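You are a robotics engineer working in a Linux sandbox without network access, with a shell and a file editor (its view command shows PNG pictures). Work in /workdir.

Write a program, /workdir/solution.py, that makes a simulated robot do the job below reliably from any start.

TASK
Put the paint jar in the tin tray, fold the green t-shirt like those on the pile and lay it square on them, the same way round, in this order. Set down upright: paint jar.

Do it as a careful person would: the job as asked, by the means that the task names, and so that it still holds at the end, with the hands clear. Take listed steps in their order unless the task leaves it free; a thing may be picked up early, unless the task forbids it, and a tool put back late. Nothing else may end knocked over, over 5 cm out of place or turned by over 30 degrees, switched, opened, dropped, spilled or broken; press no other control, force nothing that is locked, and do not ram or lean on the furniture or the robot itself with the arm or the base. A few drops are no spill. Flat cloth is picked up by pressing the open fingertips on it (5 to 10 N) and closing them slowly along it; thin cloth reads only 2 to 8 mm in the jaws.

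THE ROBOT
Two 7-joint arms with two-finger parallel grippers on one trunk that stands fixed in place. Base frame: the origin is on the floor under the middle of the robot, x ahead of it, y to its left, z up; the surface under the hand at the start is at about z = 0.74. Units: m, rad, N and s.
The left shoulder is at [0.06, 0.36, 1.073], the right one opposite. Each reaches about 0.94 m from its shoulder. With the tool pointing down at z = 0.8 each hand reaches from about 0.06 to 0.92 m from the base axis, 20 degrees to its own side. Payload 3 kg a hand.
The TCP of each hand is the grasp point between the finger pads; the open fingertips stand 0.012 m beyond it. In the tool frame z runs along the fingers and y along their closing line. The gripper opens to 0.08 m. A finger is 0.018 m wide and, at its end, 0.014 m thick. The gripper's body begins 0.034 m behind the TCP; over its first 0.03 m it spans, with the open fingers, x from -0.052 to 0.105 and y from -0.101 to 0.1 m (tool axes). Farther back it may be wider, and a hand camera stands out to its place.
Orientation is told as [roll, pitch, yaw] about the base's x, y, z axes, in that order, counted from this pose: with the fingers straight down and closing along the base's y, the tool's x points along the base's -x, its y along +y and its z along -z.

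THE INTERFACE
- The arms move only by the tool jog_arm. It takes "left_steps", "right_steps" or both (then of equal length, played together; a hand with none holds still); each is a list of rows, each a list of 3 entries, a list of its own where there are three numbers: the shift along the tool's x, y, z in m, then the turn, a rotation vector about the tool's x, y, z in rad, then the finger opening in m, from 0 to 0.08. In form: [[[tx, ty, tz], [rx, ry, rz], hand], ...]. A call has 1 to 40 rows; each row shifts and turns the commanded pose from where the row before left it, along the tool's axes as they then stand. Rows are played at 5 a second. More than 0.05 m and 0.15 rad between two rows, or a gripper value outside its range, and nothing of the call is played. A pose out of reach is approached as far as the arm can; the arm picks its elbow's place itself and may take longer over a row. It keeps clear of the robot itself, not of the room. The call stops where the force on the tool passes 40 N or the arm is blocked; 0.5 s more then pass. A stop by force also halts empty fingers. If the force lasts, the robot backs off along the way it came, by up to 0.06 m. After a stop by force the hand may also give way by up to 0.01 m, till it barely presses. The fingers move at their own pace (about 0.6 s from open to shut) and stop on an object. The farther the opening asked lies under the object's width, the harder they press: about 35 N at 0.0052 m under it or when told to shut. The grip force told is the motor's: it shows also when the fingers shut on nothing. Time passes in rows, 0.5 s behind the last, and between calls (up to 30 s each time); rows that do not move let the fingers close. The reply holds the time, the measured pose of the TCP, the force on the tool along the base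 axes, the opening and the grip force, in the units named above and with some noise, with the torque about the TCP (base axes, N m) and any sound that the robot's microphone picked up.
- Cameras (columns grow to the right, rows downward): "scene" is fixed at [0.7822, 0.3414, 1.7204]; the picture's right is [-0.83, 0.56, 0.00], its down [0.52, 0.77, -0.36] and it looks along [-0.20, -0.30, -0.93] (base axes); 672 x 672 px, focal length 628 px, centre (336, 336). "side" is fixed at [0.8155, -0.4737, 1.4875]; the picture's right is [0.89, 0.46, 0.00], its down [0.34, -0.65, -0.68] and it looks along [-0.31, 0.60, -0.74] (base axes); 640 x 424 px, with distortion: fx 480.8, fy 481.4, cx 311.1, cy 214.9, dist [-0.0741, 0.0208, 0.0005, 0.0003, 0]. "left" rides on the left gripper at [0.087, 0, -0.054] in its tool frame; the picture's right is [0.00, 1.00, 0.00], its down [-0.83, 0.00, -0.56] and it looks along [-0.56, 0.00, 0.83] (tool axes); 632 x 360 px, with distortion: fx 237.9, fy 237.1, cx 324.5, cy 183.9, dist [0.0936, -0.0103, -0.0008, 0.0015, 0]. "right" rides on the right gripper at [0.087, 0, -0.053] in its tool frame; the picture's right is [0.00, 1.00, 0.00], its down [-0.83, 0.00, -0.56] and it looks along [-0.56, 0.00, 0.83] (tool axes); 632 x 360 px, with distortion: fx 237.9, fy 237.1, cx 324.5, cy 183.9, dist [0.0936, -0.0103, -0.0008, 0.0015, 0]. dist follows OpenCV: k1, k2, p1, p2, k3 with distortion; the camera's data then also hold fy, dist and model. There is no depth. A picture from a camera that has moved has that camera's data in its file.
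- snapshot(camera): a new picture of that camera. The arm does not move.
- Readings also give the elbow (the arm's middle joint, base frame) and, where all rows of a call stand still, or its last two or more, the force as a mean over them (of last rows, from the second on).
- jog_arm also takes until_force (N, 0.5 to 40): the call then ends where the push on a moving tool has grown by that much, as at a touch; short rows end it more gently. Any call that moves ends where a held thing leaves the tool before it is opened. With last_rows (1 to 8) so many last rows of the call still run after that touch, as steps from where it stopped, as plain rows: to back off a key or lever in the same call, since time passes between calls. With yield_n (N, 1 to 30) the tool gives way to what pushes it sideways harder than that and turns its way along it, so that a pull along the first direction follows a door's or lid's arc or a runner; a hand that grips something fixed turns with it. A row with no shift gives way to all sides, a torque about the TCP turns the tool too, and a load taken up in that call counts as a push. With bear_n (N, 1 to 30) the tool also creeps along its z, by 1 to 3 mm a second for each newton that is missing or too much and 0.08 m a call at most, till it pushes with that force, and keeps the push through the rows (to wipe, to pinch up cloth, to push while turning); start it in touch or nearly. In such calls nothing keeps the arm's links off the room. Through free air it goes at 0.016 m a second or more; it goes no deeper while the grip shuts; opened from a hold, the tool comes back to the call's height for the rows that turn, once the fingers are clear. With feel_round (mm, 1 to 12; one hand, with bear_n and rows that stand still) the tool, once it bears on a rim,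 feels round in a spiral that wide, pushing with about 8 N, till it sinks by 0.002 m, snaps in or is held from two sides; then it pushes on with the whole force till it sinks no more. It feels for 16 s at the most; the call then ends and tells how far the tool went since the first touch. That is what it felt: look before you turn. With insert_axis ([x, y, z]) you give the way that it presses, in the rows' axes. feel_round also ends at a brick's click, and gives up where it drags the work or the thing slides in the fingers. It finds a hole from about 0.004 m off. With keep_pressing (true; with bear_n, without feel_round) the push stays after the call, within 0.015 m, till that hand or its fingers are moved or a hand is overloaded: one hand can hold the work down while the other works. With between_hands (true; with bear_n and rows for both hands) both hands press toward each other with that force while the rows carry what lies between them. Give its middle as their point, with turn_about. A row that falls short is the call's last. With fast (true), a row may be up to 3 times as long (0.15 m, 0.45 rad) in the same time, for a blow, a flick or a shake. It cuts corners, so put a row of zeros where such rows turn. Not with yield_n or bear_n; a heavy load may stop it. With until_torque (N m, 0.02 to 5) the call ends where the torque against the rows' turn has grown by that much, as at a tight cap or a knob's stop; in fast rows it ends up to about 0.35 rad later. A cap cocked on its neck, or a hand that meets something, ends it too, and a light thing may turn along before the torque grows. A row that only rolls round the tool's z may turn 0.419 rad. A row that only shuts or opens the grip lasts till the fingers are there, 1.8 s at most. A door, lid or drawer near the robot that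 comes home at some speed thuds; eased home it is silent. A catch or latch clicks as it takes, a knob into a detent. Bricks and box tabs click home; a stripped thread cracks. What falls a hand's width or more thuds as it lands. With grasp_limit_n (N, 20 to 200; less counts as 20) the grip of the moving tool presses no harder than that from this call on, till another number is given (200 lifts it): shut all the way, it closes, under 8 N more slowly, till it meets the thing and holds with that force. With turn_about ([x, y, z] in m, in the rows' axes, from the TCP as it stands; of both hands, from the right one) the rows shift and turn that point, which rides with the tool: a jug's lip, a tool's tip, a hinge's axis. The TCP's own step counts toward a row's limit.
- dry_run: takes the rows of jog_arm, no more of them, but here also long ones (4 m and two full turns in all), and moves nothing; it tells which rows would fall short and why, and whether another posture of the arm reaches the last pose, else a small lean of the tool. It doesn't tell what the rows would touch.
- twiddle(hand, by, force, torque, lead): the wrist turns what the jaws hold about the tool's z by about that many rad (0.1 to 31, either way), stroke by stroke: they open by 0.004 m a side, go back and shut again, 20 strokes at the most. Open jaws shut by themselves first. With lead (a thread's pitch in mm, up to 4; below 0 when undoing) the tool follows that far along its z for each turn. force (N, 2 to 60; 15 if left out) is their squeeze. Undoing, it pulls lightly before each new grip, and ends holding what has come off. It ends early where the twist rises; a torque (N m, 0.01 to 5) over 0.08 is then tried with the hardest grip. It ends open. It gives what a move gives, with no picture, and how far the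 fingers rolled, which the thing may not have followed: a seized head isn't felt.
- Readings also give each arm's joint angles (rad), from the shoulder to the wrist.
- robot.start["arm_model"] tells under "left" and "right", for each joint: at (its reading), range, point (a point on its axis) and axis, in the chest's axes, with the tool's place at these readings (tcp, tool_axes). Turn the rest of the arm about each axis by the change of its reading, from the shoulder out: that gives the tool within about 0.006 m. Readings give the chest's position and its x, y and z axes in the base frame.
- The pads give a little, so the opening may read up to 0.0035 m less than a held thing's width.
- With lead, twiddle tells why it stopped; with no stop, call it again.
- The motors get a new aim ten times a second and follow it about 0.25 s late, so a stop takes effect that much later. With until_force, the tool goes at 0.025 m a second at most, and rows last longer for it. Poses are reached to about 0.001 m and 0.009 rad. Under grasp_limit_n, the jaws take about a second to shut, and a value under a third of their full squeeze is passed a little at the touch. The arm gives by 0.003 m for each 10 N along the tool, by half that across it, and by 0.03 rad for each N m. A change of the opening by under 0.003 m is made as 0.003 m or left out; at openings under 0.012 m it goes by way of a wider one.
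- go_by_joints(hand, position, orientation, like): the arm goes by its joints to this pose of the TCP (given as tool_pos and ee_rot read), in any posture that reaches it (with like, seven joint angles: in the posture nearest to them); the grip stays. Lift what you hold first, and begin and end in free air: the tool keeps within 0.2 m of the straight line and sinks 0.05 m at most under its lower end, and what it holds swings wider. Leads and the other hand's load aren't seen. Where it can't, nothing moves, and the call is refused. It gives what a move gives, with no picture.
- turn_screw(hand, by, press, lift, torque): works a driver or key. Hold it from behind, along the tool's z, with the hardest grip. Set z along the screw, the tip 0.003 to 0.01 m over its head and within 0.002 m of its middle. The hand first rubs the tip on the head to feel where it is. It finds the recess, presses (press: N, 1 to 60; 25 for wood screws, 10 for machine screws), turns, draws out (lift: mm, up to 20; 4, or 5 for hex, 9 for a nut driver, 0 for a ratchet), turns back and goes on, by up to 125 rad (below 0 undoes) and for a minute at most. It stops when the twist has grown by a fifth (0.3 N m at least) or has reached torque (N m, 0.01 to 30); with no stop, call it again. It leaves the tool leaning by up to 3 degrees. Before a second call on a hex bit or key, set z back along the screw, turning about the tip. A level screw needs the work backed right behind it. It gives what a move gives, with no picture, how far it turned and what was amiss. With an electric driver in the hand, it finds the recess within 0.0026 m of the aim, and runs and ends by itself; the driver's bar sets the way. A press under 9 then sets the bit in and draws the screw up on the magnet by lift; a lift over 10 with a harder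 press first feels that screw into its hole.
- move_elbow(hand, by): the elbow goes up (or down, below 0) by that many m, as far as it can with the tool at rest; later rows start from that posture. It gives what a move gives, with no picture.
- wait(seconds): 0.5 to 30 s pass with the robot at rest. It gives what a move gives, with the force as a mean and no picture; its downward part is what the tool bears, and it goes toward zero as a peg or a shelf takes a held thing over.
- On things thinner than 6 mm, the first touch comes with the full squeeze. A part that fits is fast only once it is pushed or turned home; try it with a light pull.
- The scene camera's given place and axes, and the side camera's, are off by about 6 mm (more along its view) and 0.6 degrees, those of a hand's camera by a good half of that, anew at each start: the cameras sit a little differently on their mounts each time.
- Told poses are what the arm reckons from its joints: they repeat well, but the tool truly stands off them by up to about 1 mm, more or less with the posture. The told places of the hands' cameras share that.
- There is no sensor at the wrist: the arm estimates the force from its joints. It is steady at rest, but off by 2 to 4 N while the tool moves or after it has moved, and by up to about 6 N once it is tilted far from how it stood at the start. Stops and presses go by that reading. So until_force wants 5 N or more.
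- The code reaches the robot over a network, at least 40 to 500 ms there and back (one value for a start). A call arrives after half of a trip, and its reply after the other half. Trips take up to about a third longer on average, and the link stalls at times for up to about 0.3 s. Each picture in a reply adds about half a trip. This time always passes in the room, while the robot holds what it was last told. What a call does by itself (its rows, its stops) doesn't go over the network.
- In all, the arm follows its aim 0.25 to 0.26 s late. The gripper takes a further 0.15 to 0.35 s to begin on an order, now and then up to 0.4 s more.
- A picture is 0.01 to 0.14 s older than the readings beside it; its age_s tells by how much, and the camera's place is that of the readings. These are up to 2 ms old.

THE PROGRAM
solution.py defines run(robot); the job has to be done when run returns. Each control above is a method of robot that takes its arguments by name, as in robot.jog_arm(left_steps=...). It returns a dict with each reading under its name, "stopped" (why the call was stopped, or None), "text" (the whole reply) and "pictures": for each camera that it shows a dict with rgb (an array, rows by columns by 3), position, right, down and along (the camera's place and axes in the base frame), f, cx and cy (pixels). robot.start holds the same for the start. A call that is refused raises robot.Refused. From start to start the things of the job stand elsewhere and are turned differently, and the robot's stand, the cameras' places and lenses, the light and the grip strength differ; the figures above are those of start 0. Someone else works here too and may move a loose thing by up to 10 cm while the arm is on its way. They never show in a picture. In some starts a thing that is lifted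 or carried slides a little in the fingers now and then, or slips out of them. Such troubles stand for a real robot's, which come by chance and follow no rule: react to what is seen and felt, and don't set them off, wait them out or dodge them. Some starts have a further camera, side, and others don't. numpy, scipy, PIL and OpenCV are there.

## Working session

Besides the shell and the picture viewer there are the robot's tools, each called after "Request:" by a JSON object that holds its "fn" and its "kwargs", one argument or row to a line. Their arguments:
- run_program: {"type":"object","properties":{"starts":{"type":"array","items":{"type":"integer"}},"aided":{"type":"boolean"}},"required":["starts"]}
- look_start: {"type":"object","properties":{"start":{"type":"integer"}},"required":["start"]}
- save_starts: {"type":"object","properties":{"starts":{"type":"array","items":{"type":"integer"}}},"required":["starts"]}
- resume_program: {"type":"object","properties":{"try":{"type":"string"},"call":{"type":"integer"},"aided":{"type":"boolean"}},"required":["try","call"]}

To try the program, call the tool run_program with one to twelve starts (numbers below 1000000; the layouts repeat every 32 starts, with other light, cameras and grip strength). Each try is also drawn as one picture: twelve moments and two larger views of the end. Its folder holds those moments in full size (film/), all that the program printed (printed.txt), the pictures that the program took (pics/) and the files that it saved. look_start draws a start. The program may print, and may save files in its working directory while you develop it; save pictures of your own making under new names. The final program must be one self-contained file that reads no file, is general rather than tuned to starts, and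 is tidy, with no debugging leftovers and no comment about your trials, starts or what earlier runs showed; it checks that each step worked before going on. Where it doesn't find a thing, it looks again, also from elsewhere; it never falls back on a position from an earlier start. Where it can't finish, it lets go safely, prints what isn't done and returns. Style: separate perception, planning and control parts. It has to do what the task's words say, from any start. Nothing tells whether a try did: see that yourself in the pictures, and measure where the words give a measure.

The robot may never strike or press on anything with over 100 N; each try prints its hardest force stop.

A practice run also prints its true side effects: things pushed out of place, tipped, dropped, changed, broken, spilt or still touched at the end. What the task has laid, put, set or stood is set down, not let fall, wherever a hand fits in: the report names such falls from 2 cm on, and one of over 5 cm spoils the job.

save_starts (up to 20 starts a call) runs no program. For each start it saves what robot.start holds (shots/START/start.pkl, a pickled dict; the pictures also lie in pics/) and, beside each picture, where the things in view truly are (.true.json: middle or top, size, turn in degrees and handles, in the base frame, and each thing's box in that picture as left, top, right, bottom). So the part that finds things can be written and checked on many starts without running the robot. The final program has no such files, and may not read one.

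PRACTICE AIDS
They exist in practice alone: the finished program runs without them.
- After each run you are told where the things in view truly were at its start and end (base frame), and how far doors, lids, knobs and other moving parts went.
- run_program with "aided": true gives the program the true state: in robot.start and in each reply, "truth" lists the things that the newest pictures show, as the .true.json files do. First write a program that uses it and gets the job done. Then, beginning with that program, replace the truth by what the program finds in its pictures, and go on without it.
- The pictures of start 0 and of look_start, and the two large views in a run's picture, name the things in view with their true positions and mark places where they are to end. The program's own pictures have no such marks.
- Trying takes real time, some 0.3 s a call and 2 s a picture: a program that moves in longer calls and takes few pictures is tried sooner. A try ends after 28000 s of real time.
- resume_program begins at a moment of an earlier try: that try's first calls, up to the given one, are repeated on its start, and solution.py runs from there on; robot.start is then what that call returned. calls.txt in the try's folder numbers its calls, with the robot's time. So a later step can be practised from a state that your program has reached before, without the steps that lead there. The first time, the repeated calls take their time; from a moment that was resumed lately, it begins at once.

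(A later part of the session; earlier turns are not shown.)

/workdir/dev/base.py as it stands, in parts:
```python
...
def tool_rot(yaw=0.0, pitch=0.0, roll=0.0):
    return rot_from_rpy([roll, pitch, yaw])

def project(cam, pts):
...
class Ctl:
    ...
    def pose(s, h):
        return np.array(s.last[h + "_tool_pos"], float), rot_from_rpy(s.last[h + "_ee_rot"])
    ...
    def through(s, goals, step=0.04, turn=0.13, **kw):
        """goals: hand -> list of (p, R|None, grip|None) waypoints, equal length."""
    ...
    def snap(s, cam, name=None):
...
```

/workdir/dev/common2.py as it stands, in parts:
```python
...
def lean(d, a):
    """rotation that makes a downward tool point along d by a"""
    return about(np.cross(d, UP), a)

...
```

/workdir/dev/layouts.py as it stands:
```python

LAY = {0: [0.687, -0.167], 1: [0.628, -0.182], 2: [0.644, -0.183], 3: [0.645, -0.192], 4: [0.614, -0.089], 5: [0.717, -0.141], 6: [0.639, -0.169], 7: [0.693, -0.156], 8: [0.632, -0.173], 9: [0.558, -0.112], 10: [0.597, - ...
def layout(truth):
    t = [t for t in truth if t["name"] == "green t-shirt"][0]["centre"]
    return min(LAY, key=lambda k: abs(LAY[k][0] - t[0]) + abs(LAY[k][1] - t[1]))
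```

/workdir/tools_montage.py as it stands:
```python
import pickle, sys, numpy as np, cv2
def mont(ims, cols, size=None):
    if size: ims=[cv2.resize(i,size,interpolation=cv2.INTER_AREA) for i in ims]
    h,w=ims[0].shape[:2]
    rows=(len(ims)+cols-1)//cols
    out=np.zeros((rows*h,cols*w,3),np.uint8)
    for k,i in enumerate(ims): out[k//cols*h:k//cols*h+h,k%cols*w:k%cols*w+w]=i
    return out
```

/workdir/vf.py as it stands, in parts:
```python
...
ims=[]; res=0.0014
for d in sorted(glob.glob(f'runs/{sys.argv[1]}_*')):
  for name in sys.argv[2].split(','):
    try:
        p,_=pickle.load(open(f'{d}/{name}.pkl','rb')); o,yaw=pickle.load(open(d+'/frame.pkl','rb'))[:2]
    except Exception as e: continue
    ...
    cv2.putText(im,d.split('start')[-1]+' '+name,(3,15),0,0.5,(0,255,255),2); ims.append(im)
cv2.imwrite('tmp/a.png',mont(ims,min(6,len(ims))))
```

Request:
{"fn": "run_program", "kwargs": {
  "starts": [10,9,14,21,20,30,1,26],
  "aided": true
}}

```text
start 10: the program ran to its end; ended at 82 s after 36 calls; force stops 0; side effects: none; picture: runs/009_start10/film.png
truly, at the start (base frame, m): paint jar middle [0.675, 0.203, 0.764], turned -158.0 degrees; tin tray top [0.774, 0.399, 0.744], turned -118.0 degrees; green t-shirt middle [0.597, -0.113, 0.742], its own corners (two of the hem, then the upper outer ends) [[0.418, -0.335, 0.742], [0.329, -0.014, 0.742], [0.641, 0.16, 0.743], [0.775, -0.326, 0.743]], the middle of its top edge [0.792, -0.06, 0.742], 100% lying open; folded green t-shirt middle [0.481, 0.356, 0.771], turned -107.0 degrees; folded green t-shirt middle [0.477, 0.349, 0.75], turned -110.0 degrees; tin tray middle [0.774, 0.399, 0.75], turned -118.0 degrees
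truly, at the end (base frame, m): paint jar middle [0.773, 0.4, 0.768], turned -158.0 degrees; tin tray top [0.774, 0.399, 0.744], turned -118.0 degrees; green t-shirt middle [0.462, 0.365, 0.798], its own corners (two of the hem, then the upper outer ends) [[0.539, 0.386, 0.783], [0.51, 0.241, 0.761], [0.487, 0.395, 0.81], [0.468, 0.325, 0.791]], the middle of its top edge [0.566, 0.341, 0.785], 26% lying open; folded green t-shirt middle [0.481, 0.356, 0.771], turned -107.0 degrees; folded green t-shirt middle [0.477, 0.349, 0.75], turned -110.0 degrees
({}, {'hk': 0.5}, {'kind': 'fold'}) [(0.0019, 0.0019), (0.0019, 0.0015)] strip w 0.211 0.197 len 0.441
SHORT right 47.5 [ 0.7703 -0.0593  0.7755] [ 0.80974386 -0.04906839  0.8356    ] [0.342, 1.44, 0.197, 0.45, -0.176, 1.407, -1.41]
(0.0023, 0.0023) packet w 0.197 0.193 len 0.218
(np.float64(0.7584), 0.0069, 0.0048)

start 9: the program ran to its end; ended at 101 s after 36 calls; force stops 0; side effects: none; picture: runs/009_start9/film.png
truly, at the start (base frame, m): paint jar middle [0.743, 0.203, 0.764], turned -86.0 degrees; tin tray top [0.742, 0.406, 0.744], turned -95.0 degrees; green t-shirt middle [0.558, -0.112, 0.742], its own corners (two of the hem, then the upper outer ends) [[0.351, -0.308, 0.742], [0.307, 0.022, 0.742], [0.639, 0.153, 0.743], [0.705, -0.347, 0.743]], the middle of its top edge [0.759, -0.085, 0.742], 100% lying open; folded green t-shirt middle [0.484, 0.356, 0.771], turned -79.0 degrees; folded green t-shirt middle [0.486, 0.354, 0.75], turned -82.0 degrees; tin tray middle [0.742, 0.406, 0.75], turned -95.0 degrees
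truly, at the end (base frame, m): paint jar middle [0.742, 0.406, 0.768], turned -86.0 degrees; tin tray top [0.742, 0.406, 0.744], turned -95.0 degrees; green t-shirt middle [0.471, 0.356, 0.8], its own corners (two of the hem, then the upper outer ends) [[0.563, 0.44, 0.785], [0.576, 0.297, 0.798], [0.475, 0.393, 0.811], [0.491, 0.332, 0.795]], the middle of its top edge [0.575, 0.37, 0.783], 26% lying open; folded green t-shirt middle [0.484, 0.356, 0.771], turned -79.0 degrees; folded green t-shirt middle [0.486, 0.354, 0.75], turned -82.0 degrees; tin tray middle [0.742, 0.406, 0.75], turned -95.0 degrees
({}, {'hk': 0.7}, {'kind': 'fold', 'roll0': 0.3, 'depth': 0.035}) [(0.0023, 0.002), (0.002, 0.002)] strip w 0.193 0.191 len 0.438
(0.0035, 0.0035) packet w 0.190 0.189 len 0.219
(np.float64(0.7618), 0.0055, 0.0047)

start 14: the program ran to its end; ended at 84 s after 36 calls; force stops 2, the hardest at 48 N; side effects: none; picture: runs/009_start14/film.png
truly, at the start (base frame, m): paint jar middle [0.68, 0.15, 0.764], turned -93.0 degrees; tin tray top [0.707, 0.37, 0.744], turned -91.0 degrees; green t-shirt middle [0.554, -0.136, 0.742], its own corners (two of the hem, then the upper outer ends) [[0.327, -0.308, 0.742], [0.318, 0.025, 0.742], [0.662, 0.119, 0.743], [0.676, -0.385, 0.743]], the middle of its top edge [0.757, -0.131, 0.742], 100% lying open; folded green t-shirt middle [0.483, 0.363, 0.771], turned -93.0 degrees; folded green t-shirt middle [0.481, 0.351, 0.75], turned -96.0 degrees; tin tray middle [0.707, 0.37, 0.75], turned -91.0 degrees
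truly, at the end (base frame, m): paint jar middle [0.708, 0.37, 0.768], turned -93.0 degrees; tin tray top [0.707, 0.37, 0.744], turned -91.0 degrees; green t-shirt middle [0.488, 0.358, 0.802], its own corners (two of the hem, then the upper outer ends) [[0.598, 0.418, 0.783], [0.533, 0.259, 0.762], [0.508, 0.402, 0.816], [0.542, 0.279, 0.783]], the middle of its top edge [0.576, 0.38, 0.794], 20% lying open; folded green t-shirt middle [0.483, 0.363, 0.771], turned -93.0 degrees; folded green t-shirt middle [0.481, 0.351, 0.75], turned -96.0 degrees; tin tray middle [0.707, 0.37, 0.75], turned -91.0 degrees
({}, {'hk': 0.9}, {'kind': 'side'}) [(0.0032, 0.0019), (0.0019, 0.0019)] strip w 0.195 0.194 len 0.438
(0.0026, 0.0026) packet w 0.189 0.191 len 0.219
STOP 73.9 stopped in row 15 (left hand): the force on the tool passed its limit at 40 N (the readings are from after the [([0.4953, 0.4489, 1.0054], [-0.009, -0.009, -0.051], [0.002, -0.229, -0.204, 2.505, -0.047, 0.855, -0.218], [0.3, -1.7, 0.6])]
STOP 75.2 stopped in row 2 (left hand): the force on the tool passed its limit at 48 N (the readings are from after the  [([0.4969, 0.4504, 0.987], [0.022, -0.01, -0.058], [-0.003, -0.195, -0.197, 2.525, -0.079, 0.792, -0.199], [-0.9, -5.4, -0.5])]
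(np.float64(0.7634), 0.007, 0.0067)

start 21: the program ran to its end; ended at 84 s after 36 calls; force stops 0; side effects: none; picture: runs/009_start21/film.png
truly, at the start (base frame, m): paint jar middle [0.758, 0.176, 0.764], turned 106.0 degrees; tin tray top [0.853, 0.301, 0.744], turned -98.0 degrees; green t-shirt middle [0.608, -0.168, 0.742], its own corners (two of the hem, then the upper outer ends) [[0.387, -0.348, 0.742], [0.367, -0.016, 0.742], [0.706, 0.091, 0.743], [0.739, -0.412, 0.743]], the middle of its top edge [0.811, -0.155, 0.742], 100% lying open; folded green t-shirt middle [0.512, 0.299, 0.771], turned -81.0 degrees; folded green t-shirt middle [0.514, 0.297, 0.75], turned -83.0 degrees
truly, at the end (base frame, m): paint jar middle [0.853, 0.3, 0.768], turned 106.0 degrees; tin tray top [0.853, 0.301, 0.744], turned -98.0 degrees; green t-shirt middle [0.537, 0.303, 0.8], its own corners (two of the hem, then the upper outer ends) [[0.595, 0.31, 0.787], [0.542, 0.298, 0.783], [0.605, 0.351, 0.783], [0.614, 0.296, 0.788]], the middle of its top edge [0.639, 0.33, 0.796], 24% lying open; folded green t-shirt middle [0.512, 0.299, 0.771], turned -81.0 degrees; folded green t-shirt middle [0.514, 0.297, 0.75], turned -83.0 degrees
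({'du': 0.005}, {'hk': 0.7, 'hend': 0.035}, {'kind': 'fold', 'roll0': 0.0}) [(0.0022, 0.0022), (0.0018, 0.0018)] strip w 0.206 0.189 len 0.434
SHORT right 48.3 [ 0.804  -0.1499  0.7859] [ 0.83351972 -0.14757602  0.8453    ] [0.222, 1.4, 0.159, 0.496, -0.133, 1.396, -1.367]
(0.0043, 0.004) packet w 0.197 0.185 len 0.211
SHORT left 65.1 [ 0.6658 -0.162   0.9656] [ 0.66829318 -0.16197063  1.0327    ] [0.625, 1.189, 0.318, 0.466, -0.293, 1.511, -0.724]
(np.float64(0.764), 0.0032, 0.0032)

start 20: the program ran to its end; ended at 86 s after 36 calls; force stops 0; side effects: none; picture: runs/009_start20/film.png
truly, at the start (base frame, m): paint jar middle [0.787, 0.154, 0.764], turned 171.0 degrees; tin tray top [0.82, 0.343, 0.744], turned -57.0 degrees; green t-shirt middle [0.605, -0.183, 0.742], its own corners (two of the hem, then the upper outer ends) [[0.379, -0.357, 0.742], [0.368, -0.025, 0.742], [0.711, 0.073, 0.743], [0.729, -0.431, 0.743]], the middle of its top edge [0.808, -0.176, 0.742], 100% lying open; folded green t-shirt middle [0.516, 0.228, 0.771], turned -81.0 degrees; folded green t-shirt middle [0.518, 0.226, 0.75], turned -83.0 degrees; tin tray middle [0.82, 0.343, 0.75], turned -57.0 degrees
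truly, at the end (base frame, m): paint jar middle [0.821, 0.341, 0.768], turned 171.0 degrees; tin tray top [0.82, 0.343, 0.744], turned -57.0 degrees; green t-shirt middle [0.509, 0.258, 0.794], its own corners (two of the hem, then the upper outer ends) [[0.599, 0.299, 0.783], [0.563, 0.154, 0.785], [0.506, 0.277, 0.802], [0.525, 0.365, 0.757]], the middle of its top edge [0.607, 0.305, 0.79], 26% lying open; folded green t-shirt middle [0.516, 0.228, 0.771], turned -81.0 degrees; folded green t-shirt middle [0.518, 0.226, 0.75], turned -83.0 degrees
({'hk': 0.25, 'du': 0.01, 'bu': 0}, {'hk': 0.3}, {'kind': 'side', 'roll0': 0.3}) [(0.0023, 0.0021), (0.0018, 0.0018)] strip w 0.197 0.194 len 0.442
SHORT right 52.7 [ 0.8138 -0.1773  0.8188] [ 0.82193951 -0.17666761  0.8359    ] [0.176, 1.408, 0.232, 0.403, -0.201, 1.484, -1.356]
(0.0023, 0.0023) packet w 0.194 0.193 len 0.225
SHORT left 70.1 [ 0.6934 -0.1398  0.8427] [ 0.69494554 -0.15348178  1.0103    ] [0.644, 1.358, 0.087, 0.45, -0.082, 1.335, 0.717]
(np.float64(0.7645), 0.0083, 0.0076)

start 30: the program ran to its end; ended at 86 s after 36 calls; force stops 0; side effects: none; picture: runs/009_start30/film.png
truly, at the start (base frame, m): paint jar middle [0.715, 0.168, 0.764], turned -178.0 degrees; tin tray top [0.843, 0.34, 0.744], turned -130.0 degrees; green t-shirt middle [0.599, -0.161, 0.742], its own corners (two of the hem, then the upper outer ends) [[0.381, -0.344, 0.742], [0.355, -0.012, 0.742], [0.694, 0.1, 0.743], [0.733, -0.403, 0.743]], the middle of its top edge [0.801, -0.145, 0.742], 100% lying open; folded green t-shirt middle [0.529, 0.238, 0.771], turned -77.0 degrees; folded green t-shirt middle [0.531, 0.236, 0.75], turned -79.0 degrees; tin tray middle [0.843, 0.34, 0.75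], turned -130.0 degrees
truly, at the end (base frame, m): paint jar middle [0.779, 0.166, 0.764], turned 178.0 degrees; tin tray top [0.843, 0.34, 0.744], turned -130.0 degrees; green t-shirt middle [0.522, 0.24, 0.8], its own corners (two of the hem, then the upper outer ends) [[0.609, 0.31, 0.784], [0.582, 0.181, 0.783], [0.54, 0.272, 0.809], [0.518, 0.304, 0.798]], the middle of its top edge [0.628, 0.252, 0.783], 26% lying open; folded green t-shirt middle [0.529, 0.238, 0.771], turned -77.0 degrees; folded green t-shirt middle [0.531, 0.236, 0.75], turned -79.0 degrees
({'du': 0.008, 'bu': -0.025}, {'hk': 0.7, 'roll1': 0.3}, {'kind': 'side', 'depth': 0.04}) [(0.0022, 0.0022), (0.0018, 0.0018)] strip w 0.197 0.188 len 0.436
SHORT right 51.3 [ 0.7701 -0.1549  0.7747] [ 0.81595673 -0.15071201  0.8344    ] [0.246, 1.414, 0.077, 0.48, -0.026, 1.546, -1.368]
(0.0022, 0.0022) packet w 0.187 0.186 len 0.224
SHORT left 69.8 [ 0.69   -0.1378  0.9275] [ 0.69187172 -0.13926388  1.0064    ] [0.637, 1.241, 0.117, 0.447, -0.108, 1.463, 0.735]
(np.float64(0.7596), 0.0103, 0.0099)

start 1: the program ran to its end; ended at 85 s after 36 calls; force stops 0; side effects: none; picture: runs/009_start1/film.png
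truly, at the start (base frame, m): paint jar middle [0.612, 0.181, 0.764], turned -23.0 degrees; tin tray top [0.837, 0.258, 0.744], turned -104.0 degrees; green t-shirt middle [0.628, -0.182, 0.742], its own corners (two of the hem, then the upper outer ends) [[0.427, -0.384, 0.742], [0.372, -0.056, 0.742], [0.7, 0.086, 0.743], [0.783, -0.412, 0.743]], the middle of its top edge [0.828, -0.149, 0.742], 100% lying open; folded green t-shirt middle [0.538, 0.379, 0.771], turned -89.0 degrees; folded green t-shirt middle [0.537, 0.37, 0.75], turned -92.0 degrees; tin tray middle [0.837, 0.258, 0.75], turned -104.0 degrees
truly, at the end (base frame, m): paint jar middle [0.837, 0.259, 0.768], turned -24.0 degrees; tin tray top [0.837, 0.258, 0.744], turned -104.0 degrees; green t-shirt middle [0.651, 0.379, 0.783], its own corners (two of the hem, then the upper outer ends) [[0.521, 0.37, 0.789], [0.535, 0.395, 0.785], [0.74, 0.336, 0.741], [0.797, 0.418, 0.768]], the middle of its top edge [0.767, 0.42, 0.744], 32% lying open; folded green t-shirt middle [0.538, 0.379, 0.771], turned -89.0 degrees; folded green t-shirt middle [0.537, 0.37, 0.75], turned -92.0 degrees
({'hk': 0.25, 'du': 0.005}, {'hk': 0.7, 'roll1': 0.0}, {'kind': 'fold', 'depth': 0.04}) [(0.0024, 0.0024), (0.0018, 0.0018)] strip w 0.213 0.194 len 0.450
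(0.0016, 0.0016) packet w 0.192 0.192 len 0.323
SHORT left 68.5 [ 0.5944 -0.1816  1.117 ] [ 0.59323408 -0.18262869  1.1405    ] [0.66, 0.956, 0.428, 0.51, -0.344, 1.714, -0.55]
(np.float64(0.7585), 0.004, 0.004)

start 26: the program ran to its end; ended at 91 s after 36 calls; force stops 1, the hardest at 40 N; side effects: none; picture: runs/009_start26/film.png
truly, at the start (base frame, m): paint jar middle [0.741, 0.125, 0.764], turned 115.0 degrees; tin tray top [0.786, 0.355, 0.744], turned -85.0 degrees; green t-shirt middle [0.622, -0.169, 0.742], its own corners (two of the hem, then the upper outer ends) [[0.374, -0.31, 0.742], [0.409, 0.021, 0.742], [0.763, 0.07, 0.743], [0.71, -0.432, 0.743]], the middle of its top edge [0.824, -0.19, 0.742], 100% lying open; folded green t-shirt middle [0.482, 0.374, 0.771], turned -99.0 degrees; folded green t-shirt middle [0.479, 0.36, 0.75], turned -101.0 degrees; tin tray middle [0.786, 0.355, 0.75], turned -85.0 degrees
truly, at the end (base frame, m): paint jar middle [0.787, 0.353, 0.768], turned 115.0 degrees; tin tray top [0.786, 0.355, 0.744], turned -85.0 degrees; green t-shirt middle [0.481, 0.367, 0.798], its own corners (two of the hem, then the upper outer ends) [[0.604, 0.453, 0.748], [0.54, 0.269, 0.782], [0.519, 0.387, 0.795], [0.523, 0.352, 0.79]], the middle of its top edge [0.578, 0.357, 0.785], 28% lying open; folded green t-shirt middle [0.482, 0.374, 0.771], turned -99.0 degrees; folded green t-shirt middle [0.479, 0.36, 0.75], turned -101.0 degrees
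STOP 33.2 stopped in row 14 (right hand): the force on the tool passed its limit at 40 N (the readings are from after th [([0.7425, -0.2076, 0.7813], [0.129, -0.032, -0.115], [0.162, 0.833, 0.049, 1.618, 0.133, 0.627, 0.201], [-0.3, 0.7, -0.7])]
({'pitch': 0.3}, {'hk': 0.7}, {'kind': 'fold', 'depth': 0.022}) [(0.0019, 0.0015), (0.0011, 0.0011)] strip w 0.232 0.203 len 0.443
SHORT right 51.4 [ 0.8126 -0.1864  0.7777] [ 0.83999353 -0.19013462  0.8329    ] [0.162, 1.452, 0.204, 0.426, -0.15, 1.417, -1.197]
(0.0026, 0.0026) packet w 0.213 0.200 len 0.221
SHORT left 71.4 [ 0.6651 -0.1645  0.9634] [ 0.66545061 -0.16496024  1.0366    ] [0.616, 1.19, 0.36, 0.476, -0.337, 1.503, -0.918]
(np.float64(0.7562), 0.0037, 0.0033)
```

```bash
cd /workdir && cat > vg.py <<'E'
import sys, cv2, pickle, numpy as np, glob
sys.path.insert(0,'dev')
from base import project
from tools_montage import mont
# vg.py run names : rectified views; names strip/packet in the shirt frame, pile* in the pile frame
res=0.0016; names=sys.argv[2].split(','); dirs=sorted(glob.glob(f'runs/{sys.argv[1]}_*'))
if len(sys.argv)>3: dirs=[d for d in dirs if d.split('start')[-1] in sys.argv[3].split(',')]
rows=[]
for name in names:
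  ims=[]
  for d in dirs:
    pile=name.startswith('pile')
    u1,u0,z=(0.18,-0.17,0.795) if pile else (0.49,-0.04,0.748) if name.startswith('strip') else (0.49,0.14,0.752)
    U,V=np.meshgrid(np.arange(u1,u0,-res),np.arange(0.16,-0.16,-res),indexing='ij')
    try:
        p,_=pickle.load(open(f'{d}/{name}.pkl','rb')); fr=pickle.load(open(d+'/frame.pkl','rb'))
    except Exception as e: ims.append(np.zeros(U.shape+(3,),np.uint8)); continue
    o,yaw=fr[2:4] if pile else fr[:2]
    P=np.stack([o[0]+U*np.cos(yaw)-V*np.sin(yaw),o[1]+U*np.sin(yaw)+V*np.cos(yaw),0*U+z],-1)
    uv=np.nan_to_num(project(p,P),nan=-9).astype(np.float32)
    im=np.ascontiguousarray(cv2.remap(p['rgb'],uv[...,0],uv[...,1],cv2.INTER_CUBIC)[...,::-1])
    im=np.clip(im*(130/np.median(im[...,1]))**0.8,0,255).astype(np.uint8)
    for v in (-0.095,0.095): im[::6,int((0.16-v)/res)]=(0,0,255)
    if pile:
        for u in (-0.1145,0.1145): im[int((u1-u)/res),::6]=(0,0,255)
    cv2.putText(im,d.split('start')[-1],(3,15),0,0.5,(0,255,255),2); ims.append(im)
  rows.append(np.hstack(ims))
cv2.imwrite('tmp/a.png',np.vstack(rows))
E
python3 vg.py 009 strip,packet,pile
```

```text
(no output)
```

View /workdir/tmp/a.png

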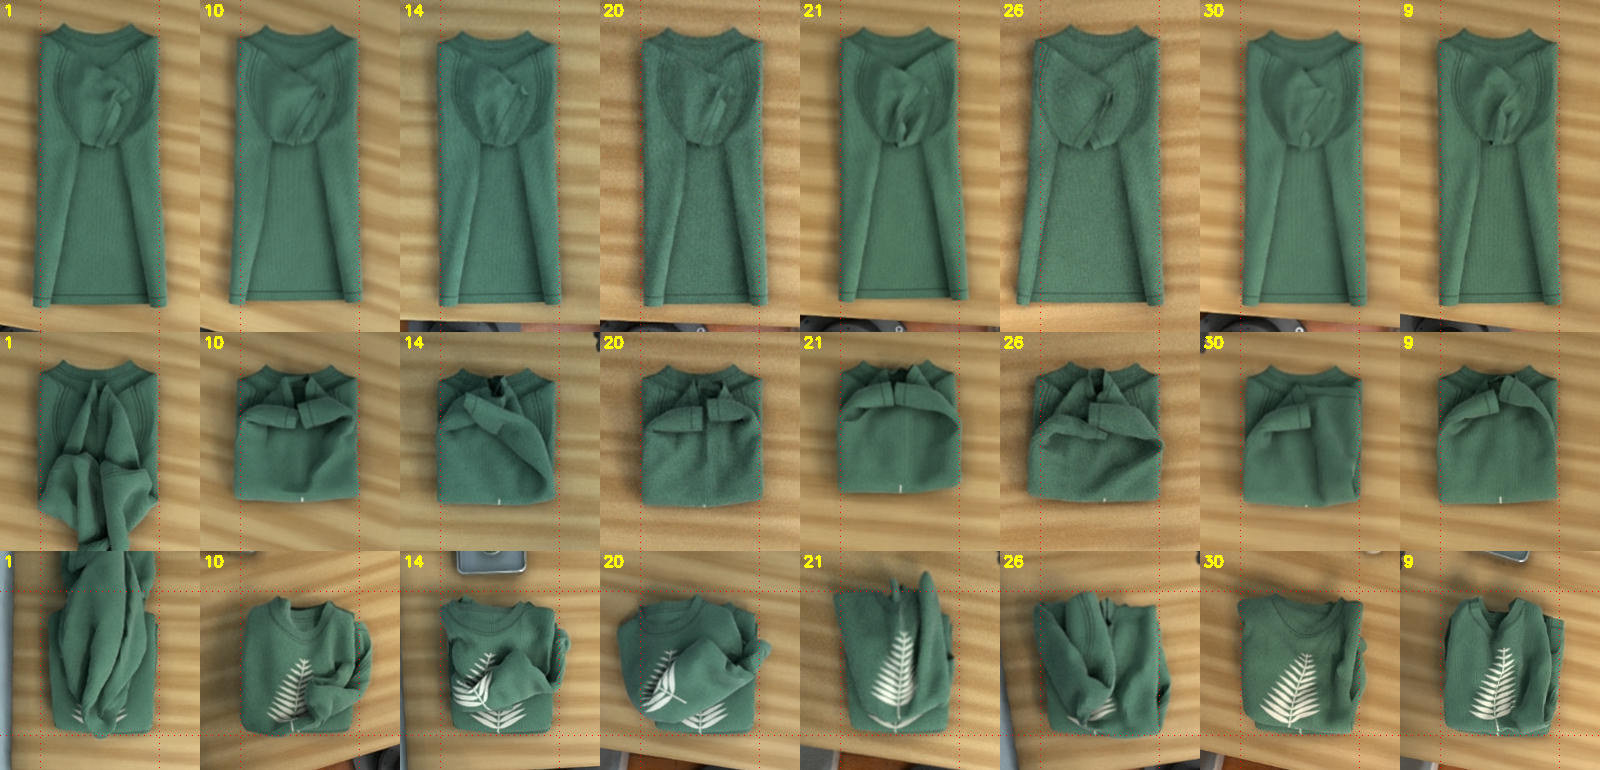

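```bash
cd /workdir && ls runs/009_start30/film | head -20 && python3 - <<'E'
import cv2, numpy as np
from tools_montage import mont
ims=[]
for s in (30,9):
    for k in ('hang','laid','pile'):
        im=cv2.imread(f'runs/009_start{s}/{k}.png')
        if k=='pile': im=cv2.resize(im[0:300,166:466],(560,560))
        ims.append(cv2.resize(im,(560,560)))
cv2.imwrite('tmp/a.png',mont(ims,3))
E
```

```text
00_0s.png
01_7s.png
02_18s.png
03_24s.png
04_32s.png
05_43s.png
06_50s.png
07_63s.png
08_70s.png
09_70s.png
10_81s.png
11_86s.png
```

View /workdir/tmp/a.png

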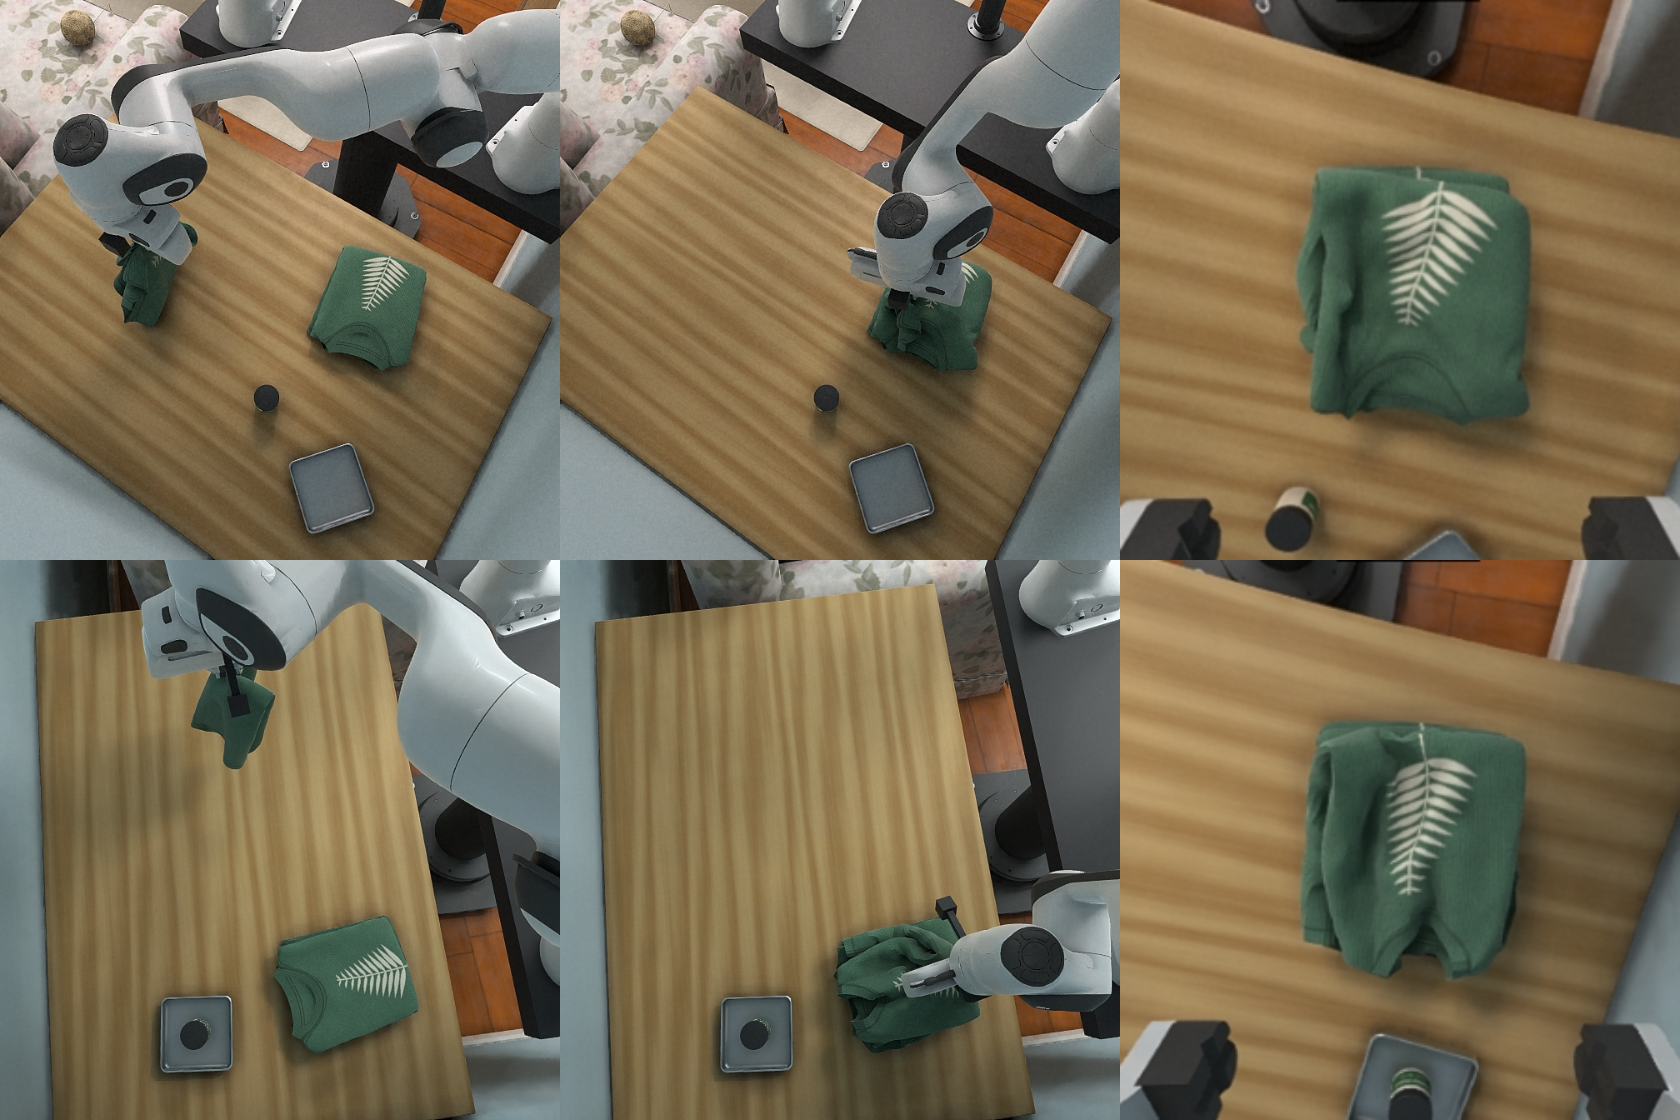

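View /workdir/runs/009_start30/film.png

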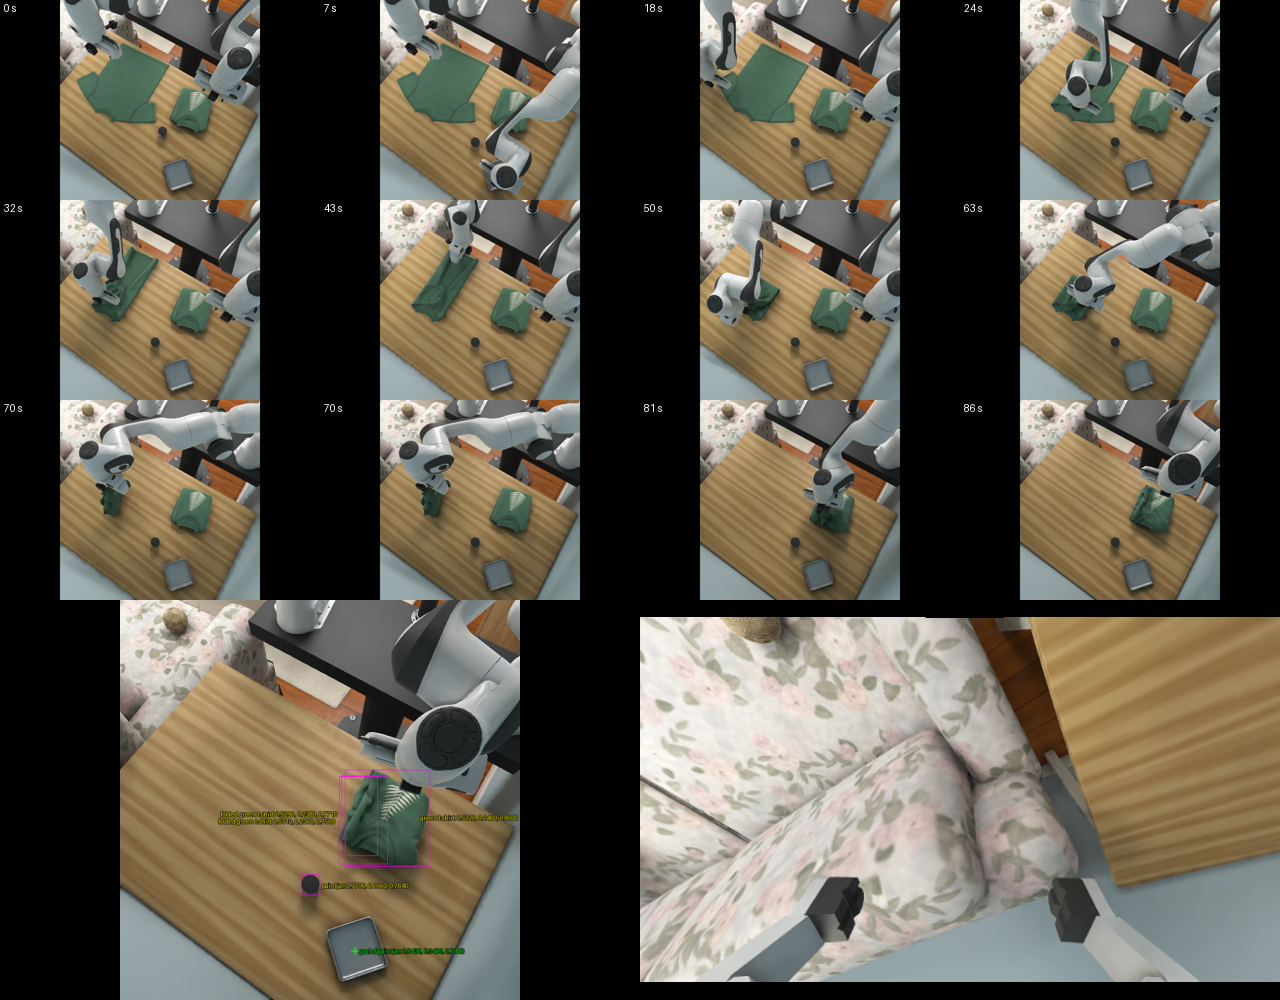

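```bash
cd /workdir && cat > dev/e8.py <<'E'

def run(robot):
    c = Ctl(robot); k = layout(robot.start["truth"])
    Y = np.array([0, 1.0, 0])
    a = {14: 0.35, 9: 0.15, 25: 0.65}[k]
    for cx, cy in ((0.6, -0.1), (0.42, -0.15), (0.32, -0.15), (0.75, -0.1), (0.45, 0.25)):
        RL = lean(-Y, a) @ tool_rot(-np.pi / 2); RR = lean(Y, a) @ tool_rot(np.pi / 2)
        z = 0.88 if cy < 0 else 0.93
        c.through({"left": [([cx, cy + 0.22, z], RL, 0.03)], "right": [([cx, cy - 0.22, z], RR, 0.03)]})
        c.through({"left": [([cx, cy + 0.05, z], RL, 0.03)], "right": [([cx, cy - 0.05, z], RR, 0.03)]}, step=0.015)
        print(a, cx, "gap %.3f" % (c.pose("left")[0][1] - c.pose("right")[0][1]), c.pose("left")[0], c.pose("right")[0])
        if cx == 0.6: c.snap("scene", "two")
        c.through({"left": [([cx, cy + 0.22, z], RL, 0.03)], "right": [([cx, cy - 0.22, z], RR, 0.03)]})
E
sed -i 's/print("STOP", s.last\["clock"\], s.last\["stopped"\]\[:110\].*$/print("STOP", s.last["clock"], s.last["stopped"][:90], [(s.last[h + "_tool_pos"]) for h in rows])/' dev/base.py
cat dev/base.py dev/cloth.py dev/layouts.py dev/common2.py dev/e8.py > solution.py; python3 -c "import solution"
```

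```text
(no output)
```

Request:
{"fn": "run_program", "kwargs": {
  "starts": [14,9,25],
  "aided": true
}}

```text
start 14: the program ran to its end; ended at 41 s after 16 calls; force stops 0; side effects: none; picture: runs/010_start14/film.png
truly, at the start (base frame, m): paint jar middle [0.68, 0.15, 0.764], turned -93.0 degrees; tin tray top [0.707, 0.37, 0.744], turned -91.0 degrees; green t-shirt middle [0.554, -0.136, 0.742], its own corners (two of the hem, then the upper outer ends) [[0.327, -0.308, 0.742], [0.318, 0.025, 0.742], [0.662, 0.119, 0.743], [0.676, -0.385, 0.743]], the middle of its top edge [0.757, -0.131, 0.742], 100% lying open; folded green t-shirt middle [0.483, 0.363, 0.771], turned -93.0 degrees; folded green t-shirt middle [0.481, 0.351, 0.75], turned -96.0 degrees; tin tray middle [0.707, 0.37, 0.75], turned -91.0 degrees
truly, at the end (base frame, m): paint jar middle [0.68, 0.15, 0.764], turned -93.0 degrees; tin tray top [0.707, 0.37, 0.744], turned -91.0 degrees; green t-shirt middle [0.554, -0.136, 0.742], its own corners (two of the hem, then the upper outer ends) [[0.327, -0.308, 0.742], [0.318, 0.025, 0.742], [0.662, 0.119, 0.743], [0.676, -0.385, 0.743]], the middle of its top edge [0.757, -0.131, 0.742], 100% lying open; folded green t-shirt middle [0.483, 0.363, 0.771], turned -93.0 degrees; folded green t-shirt middle [0.481, 0.351, 0.75], turned -96.0 degrees; tin tray middle [0.707, 0.37, 0.75], turned -91.0 degrees
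0.35 0.6 gap 0.100 [ 0.5994 -0.05    0.8796] [ 0.6001 -0.1498  0.8806]
0.35 0.42 gap 0.099 [ 0.4184 -0.1007  0.8802] [ 0.419  -0.1996  0.8812]
0.35 0.32 gap 0.101 [ 0.3188 -0.0996  0.88  ] [ 0.3202 -0.2004  0.879 ]
0.35 0.75 gap 0.100 [ 0.7494 -0.0506  0.8794] [ 0.75   -0.1505  0.8786]
STOP 34.6 stopped in row 12 (left hand): the arm was blocked; the commanded pose is now the measured [[0.4855, 0.4119, 0.9239], [0.4863, -0.0085, 0.9253]]
0.35 0.45 gap 0.099 [0.4502 0.2996 0.93  ] [0.4503 0.2006 0.9297]
STOP 40.9 stopped in row 5 (left hand): the arm was blocked; the commanded pose is now the measured  [[0.4498, 0.4217, 0.9288], [0.4517, 0.0712, 0.93]]

start 9: the program ran to its end; ended at 43 s after 16 calls; force stops 0; side effects: none; picture: runs/010_start9/film.png
truly, at the start (base frame, m): paint jar middle [0.743, 0.203, 0.764], turned -86.0 degrees; tin tray top [0.742, 0.406, 0.744], turned -95.0 degrees; green t-shirt middle [0.558, -0.112, 0.742], its own corners (two of the hem, then the upper outer ends) [[0.351, -0.308, 0.742], [0.307, 0.022, 0.742], [0.639, 0.153, 0.743], [0.705, -0.347, 0.743]], the middle of its top edge [0.759, -0.085, 0.742], 100% lying open; folded green t-shirt middle [0.484, 0.356, 0.771], turned -79.0 degrees; folded green t-shirt middle [0.486, 0.354, 0.75], turned -82.0 degrees; tin tray middle [0.742, 0.406, 0.75], turned -95.0 degrees
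truly, at the end (base frame, m): paint jar middle [0.743, 0.203, 0.764], turned -86.0 degrees; tin tray top [0.742, 0.406, 0.744], turned -95.0 degrees; green t-shirt middle [0.558, -0.112, 0.742], its own corners (two of the hem, then the upper outer ends) [[0.351, -0.308, 0.742], [0.307, 0.022, 0.742], [0.639, 0.153, 0.743], [0.705, -0.347, 0.743]], the middle of its top edge [0.759, -0.085, 0.742], 100% lying open; tin tray middle [0.742, 0.406, 0.75], turned -95.0 degrees; folded green t-shirt middle [0.484, 0.356, 0.771], turned -79.0 degrees; folded green t-shirt middle [0.486, 0.354, 0.75], turned -82.0 degrees
0.15 0.6 gap 0.100 [ 0.6    -0.0507  0.8816] [ 0.6006 -0.1503  0.8804]
0.15 0.42 gap 0.101 [ 0.4185 -0.1005  0.8798] [ 0.4187 -0.201   0.8791]
SHORT left 23.6 [ 0.3195 -0.0794  0.8801] [ 0.32 -0.1   0.88] [0.298, 0.237, 0.693, 2.45, -0.176, 0.387, -0.44]
SHORT right 23.6 [ 0.3202 -0.2135  0.8804] [ 0.32 -0.2   0.88] [-0.651, -1.326, 1.443, 2.95, 1.534, 1.426, -2.053]
0.15 0.32 gap 0.134 [ 0.3195 -0.0794  0.8801] [ 0.3202 -0.2135  0.8804]
STOP 34.4 stopped in row 12 (left hand): the arm was blocked (arm near the other arm); the commanded [[0.7498, -0.0318, 0.8804], [0.7494, -0.1681, 0.8794]]
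0.15 0.75 gap 0.136 [ 0.7498 -0.0318  0.8804] [ 0.7494 -0.1681  0.8794]
STOP 38.2 stopped in row 4 (left hand): the arm was blocked (forearm on something outside); the comm [[0.6973, 0.1723, 0.888], [0.6989, -0.2597, 0.8896]]
STOP 40.7 stopped in row 2 (left hand): the arm was blocked (forearm on something outside); the comm [[0.6936, 0.169, 0.8888], [0.697, -0.2557, 0.8888]]
0.15 0.45 gap 0.425 [0.6936 0.169  0.8888] [ 0.697  -0.2557  0.8888]
STOP 42.8 stopped in row 2 (left hand): the arm was blocked (forearm on something outside); the comm [[0.6885, 0.1707, 0.8893], [0.6927, -0.251, 0.8897]]

start 25: the program ran to its end; ended at 41 s after 16 calls; force stops 0; side effects: none; picture: runs/010_start25/film.png
truly, at the start (base frame, m): paint jar middle [0.701, 0.183, 0.764], turned 18.0 degrees; tin tray top [0.723, 0.324, 0.744], turned -75.0 degrees; green t-shirt middle [0.511, -0.137, 0.742], its own corners (two of the hem, then the upper outer ends) [[0.273, -0.295, 0.742], [0.286, 0.038, 0.742], [0.636, 0.11, 0.743], [0.616, -0.394, 0.743]], the middle of its top edge [0.714, -0.145, 0.742], 100% lying open; folded green t-shirt middle [0.431, 0.298, 0.771], turned -86.0 degrees; folded green t-shirt middle [0.433, 0.292, 0.75], turned -88.0 degrees; tin tray middle [0.723, 0.324, 0.75], turned -75.0 degrees
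truly, at the end (base frame, m): paint jar middle [0.701, 0.183, 0.764], turned 18.0 degrees; tin tray top [0.723, 0.324, 0.744], turned -75.0 degrees; green t-shirt middle [0.511, -0.137, 0.742], its own corners (two of the hem, then the upper outer ends) [[0.273, -0.295, 0.742], [0.286, 0.038, 0.742], [0.636, 0.11, 0.743], [0.616, -0.394, 0.743]], the middle of its top edge [0.714, -0.145, 0.742], 100% lying open; folded green t-shirt middle [0.431, 0.298, 0.771], turned -86.0 degrees; folded green t-shirt middle [0.433, 0.292, 0.75], turned -88.0 degrees; tin tray middle [0.723, 0.324, 0.75], turned -75.0 degrees
0.65 0.6 gap 0.099 [ 0.6003 -0.051   0.8795] [ 0.6014 -0.1498  0.8804]
0.65 0.42 gap 0.101 [ 0.42   -0.1007  0.8796] [ 0.4187 -0.2014  0.8794]
0.65 0.32 gap 0.100 [ 0.3188 -0.1003  0.8795] [ 0.3197 -0.2002  0.8798]
0.65 0.75 gap 0.102 [ 0.7506 -0.0483  0.8797] [ 0.75   -0.15    0.8793]
STOP 34.5 stopped in row 10 (left hand): the arm was blocked; the commanded pose is now the measured [[0.5395, 0.3548, 0.9143], [0.5407, -0.0711, 0.917]]
SHORT right 39.2 [0.4542 0.1961 0.9284] [0.45 0.2  0.93] [0.305, 0.545, 0.688, 2.037, 0.49, 0.182, -1.197]
0.65 0.45 gap 0.104 [0.4509 0.3004 0.9291] [0.4542 0.1961 0.9284]
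STOP 40.6 stopped in row 4 (left hand): the arm was blocked; the commanded pose is now the measured  [[0.449, 0.3559, 0.9299], [0.4532, 0.1346, 0.9296]]
```

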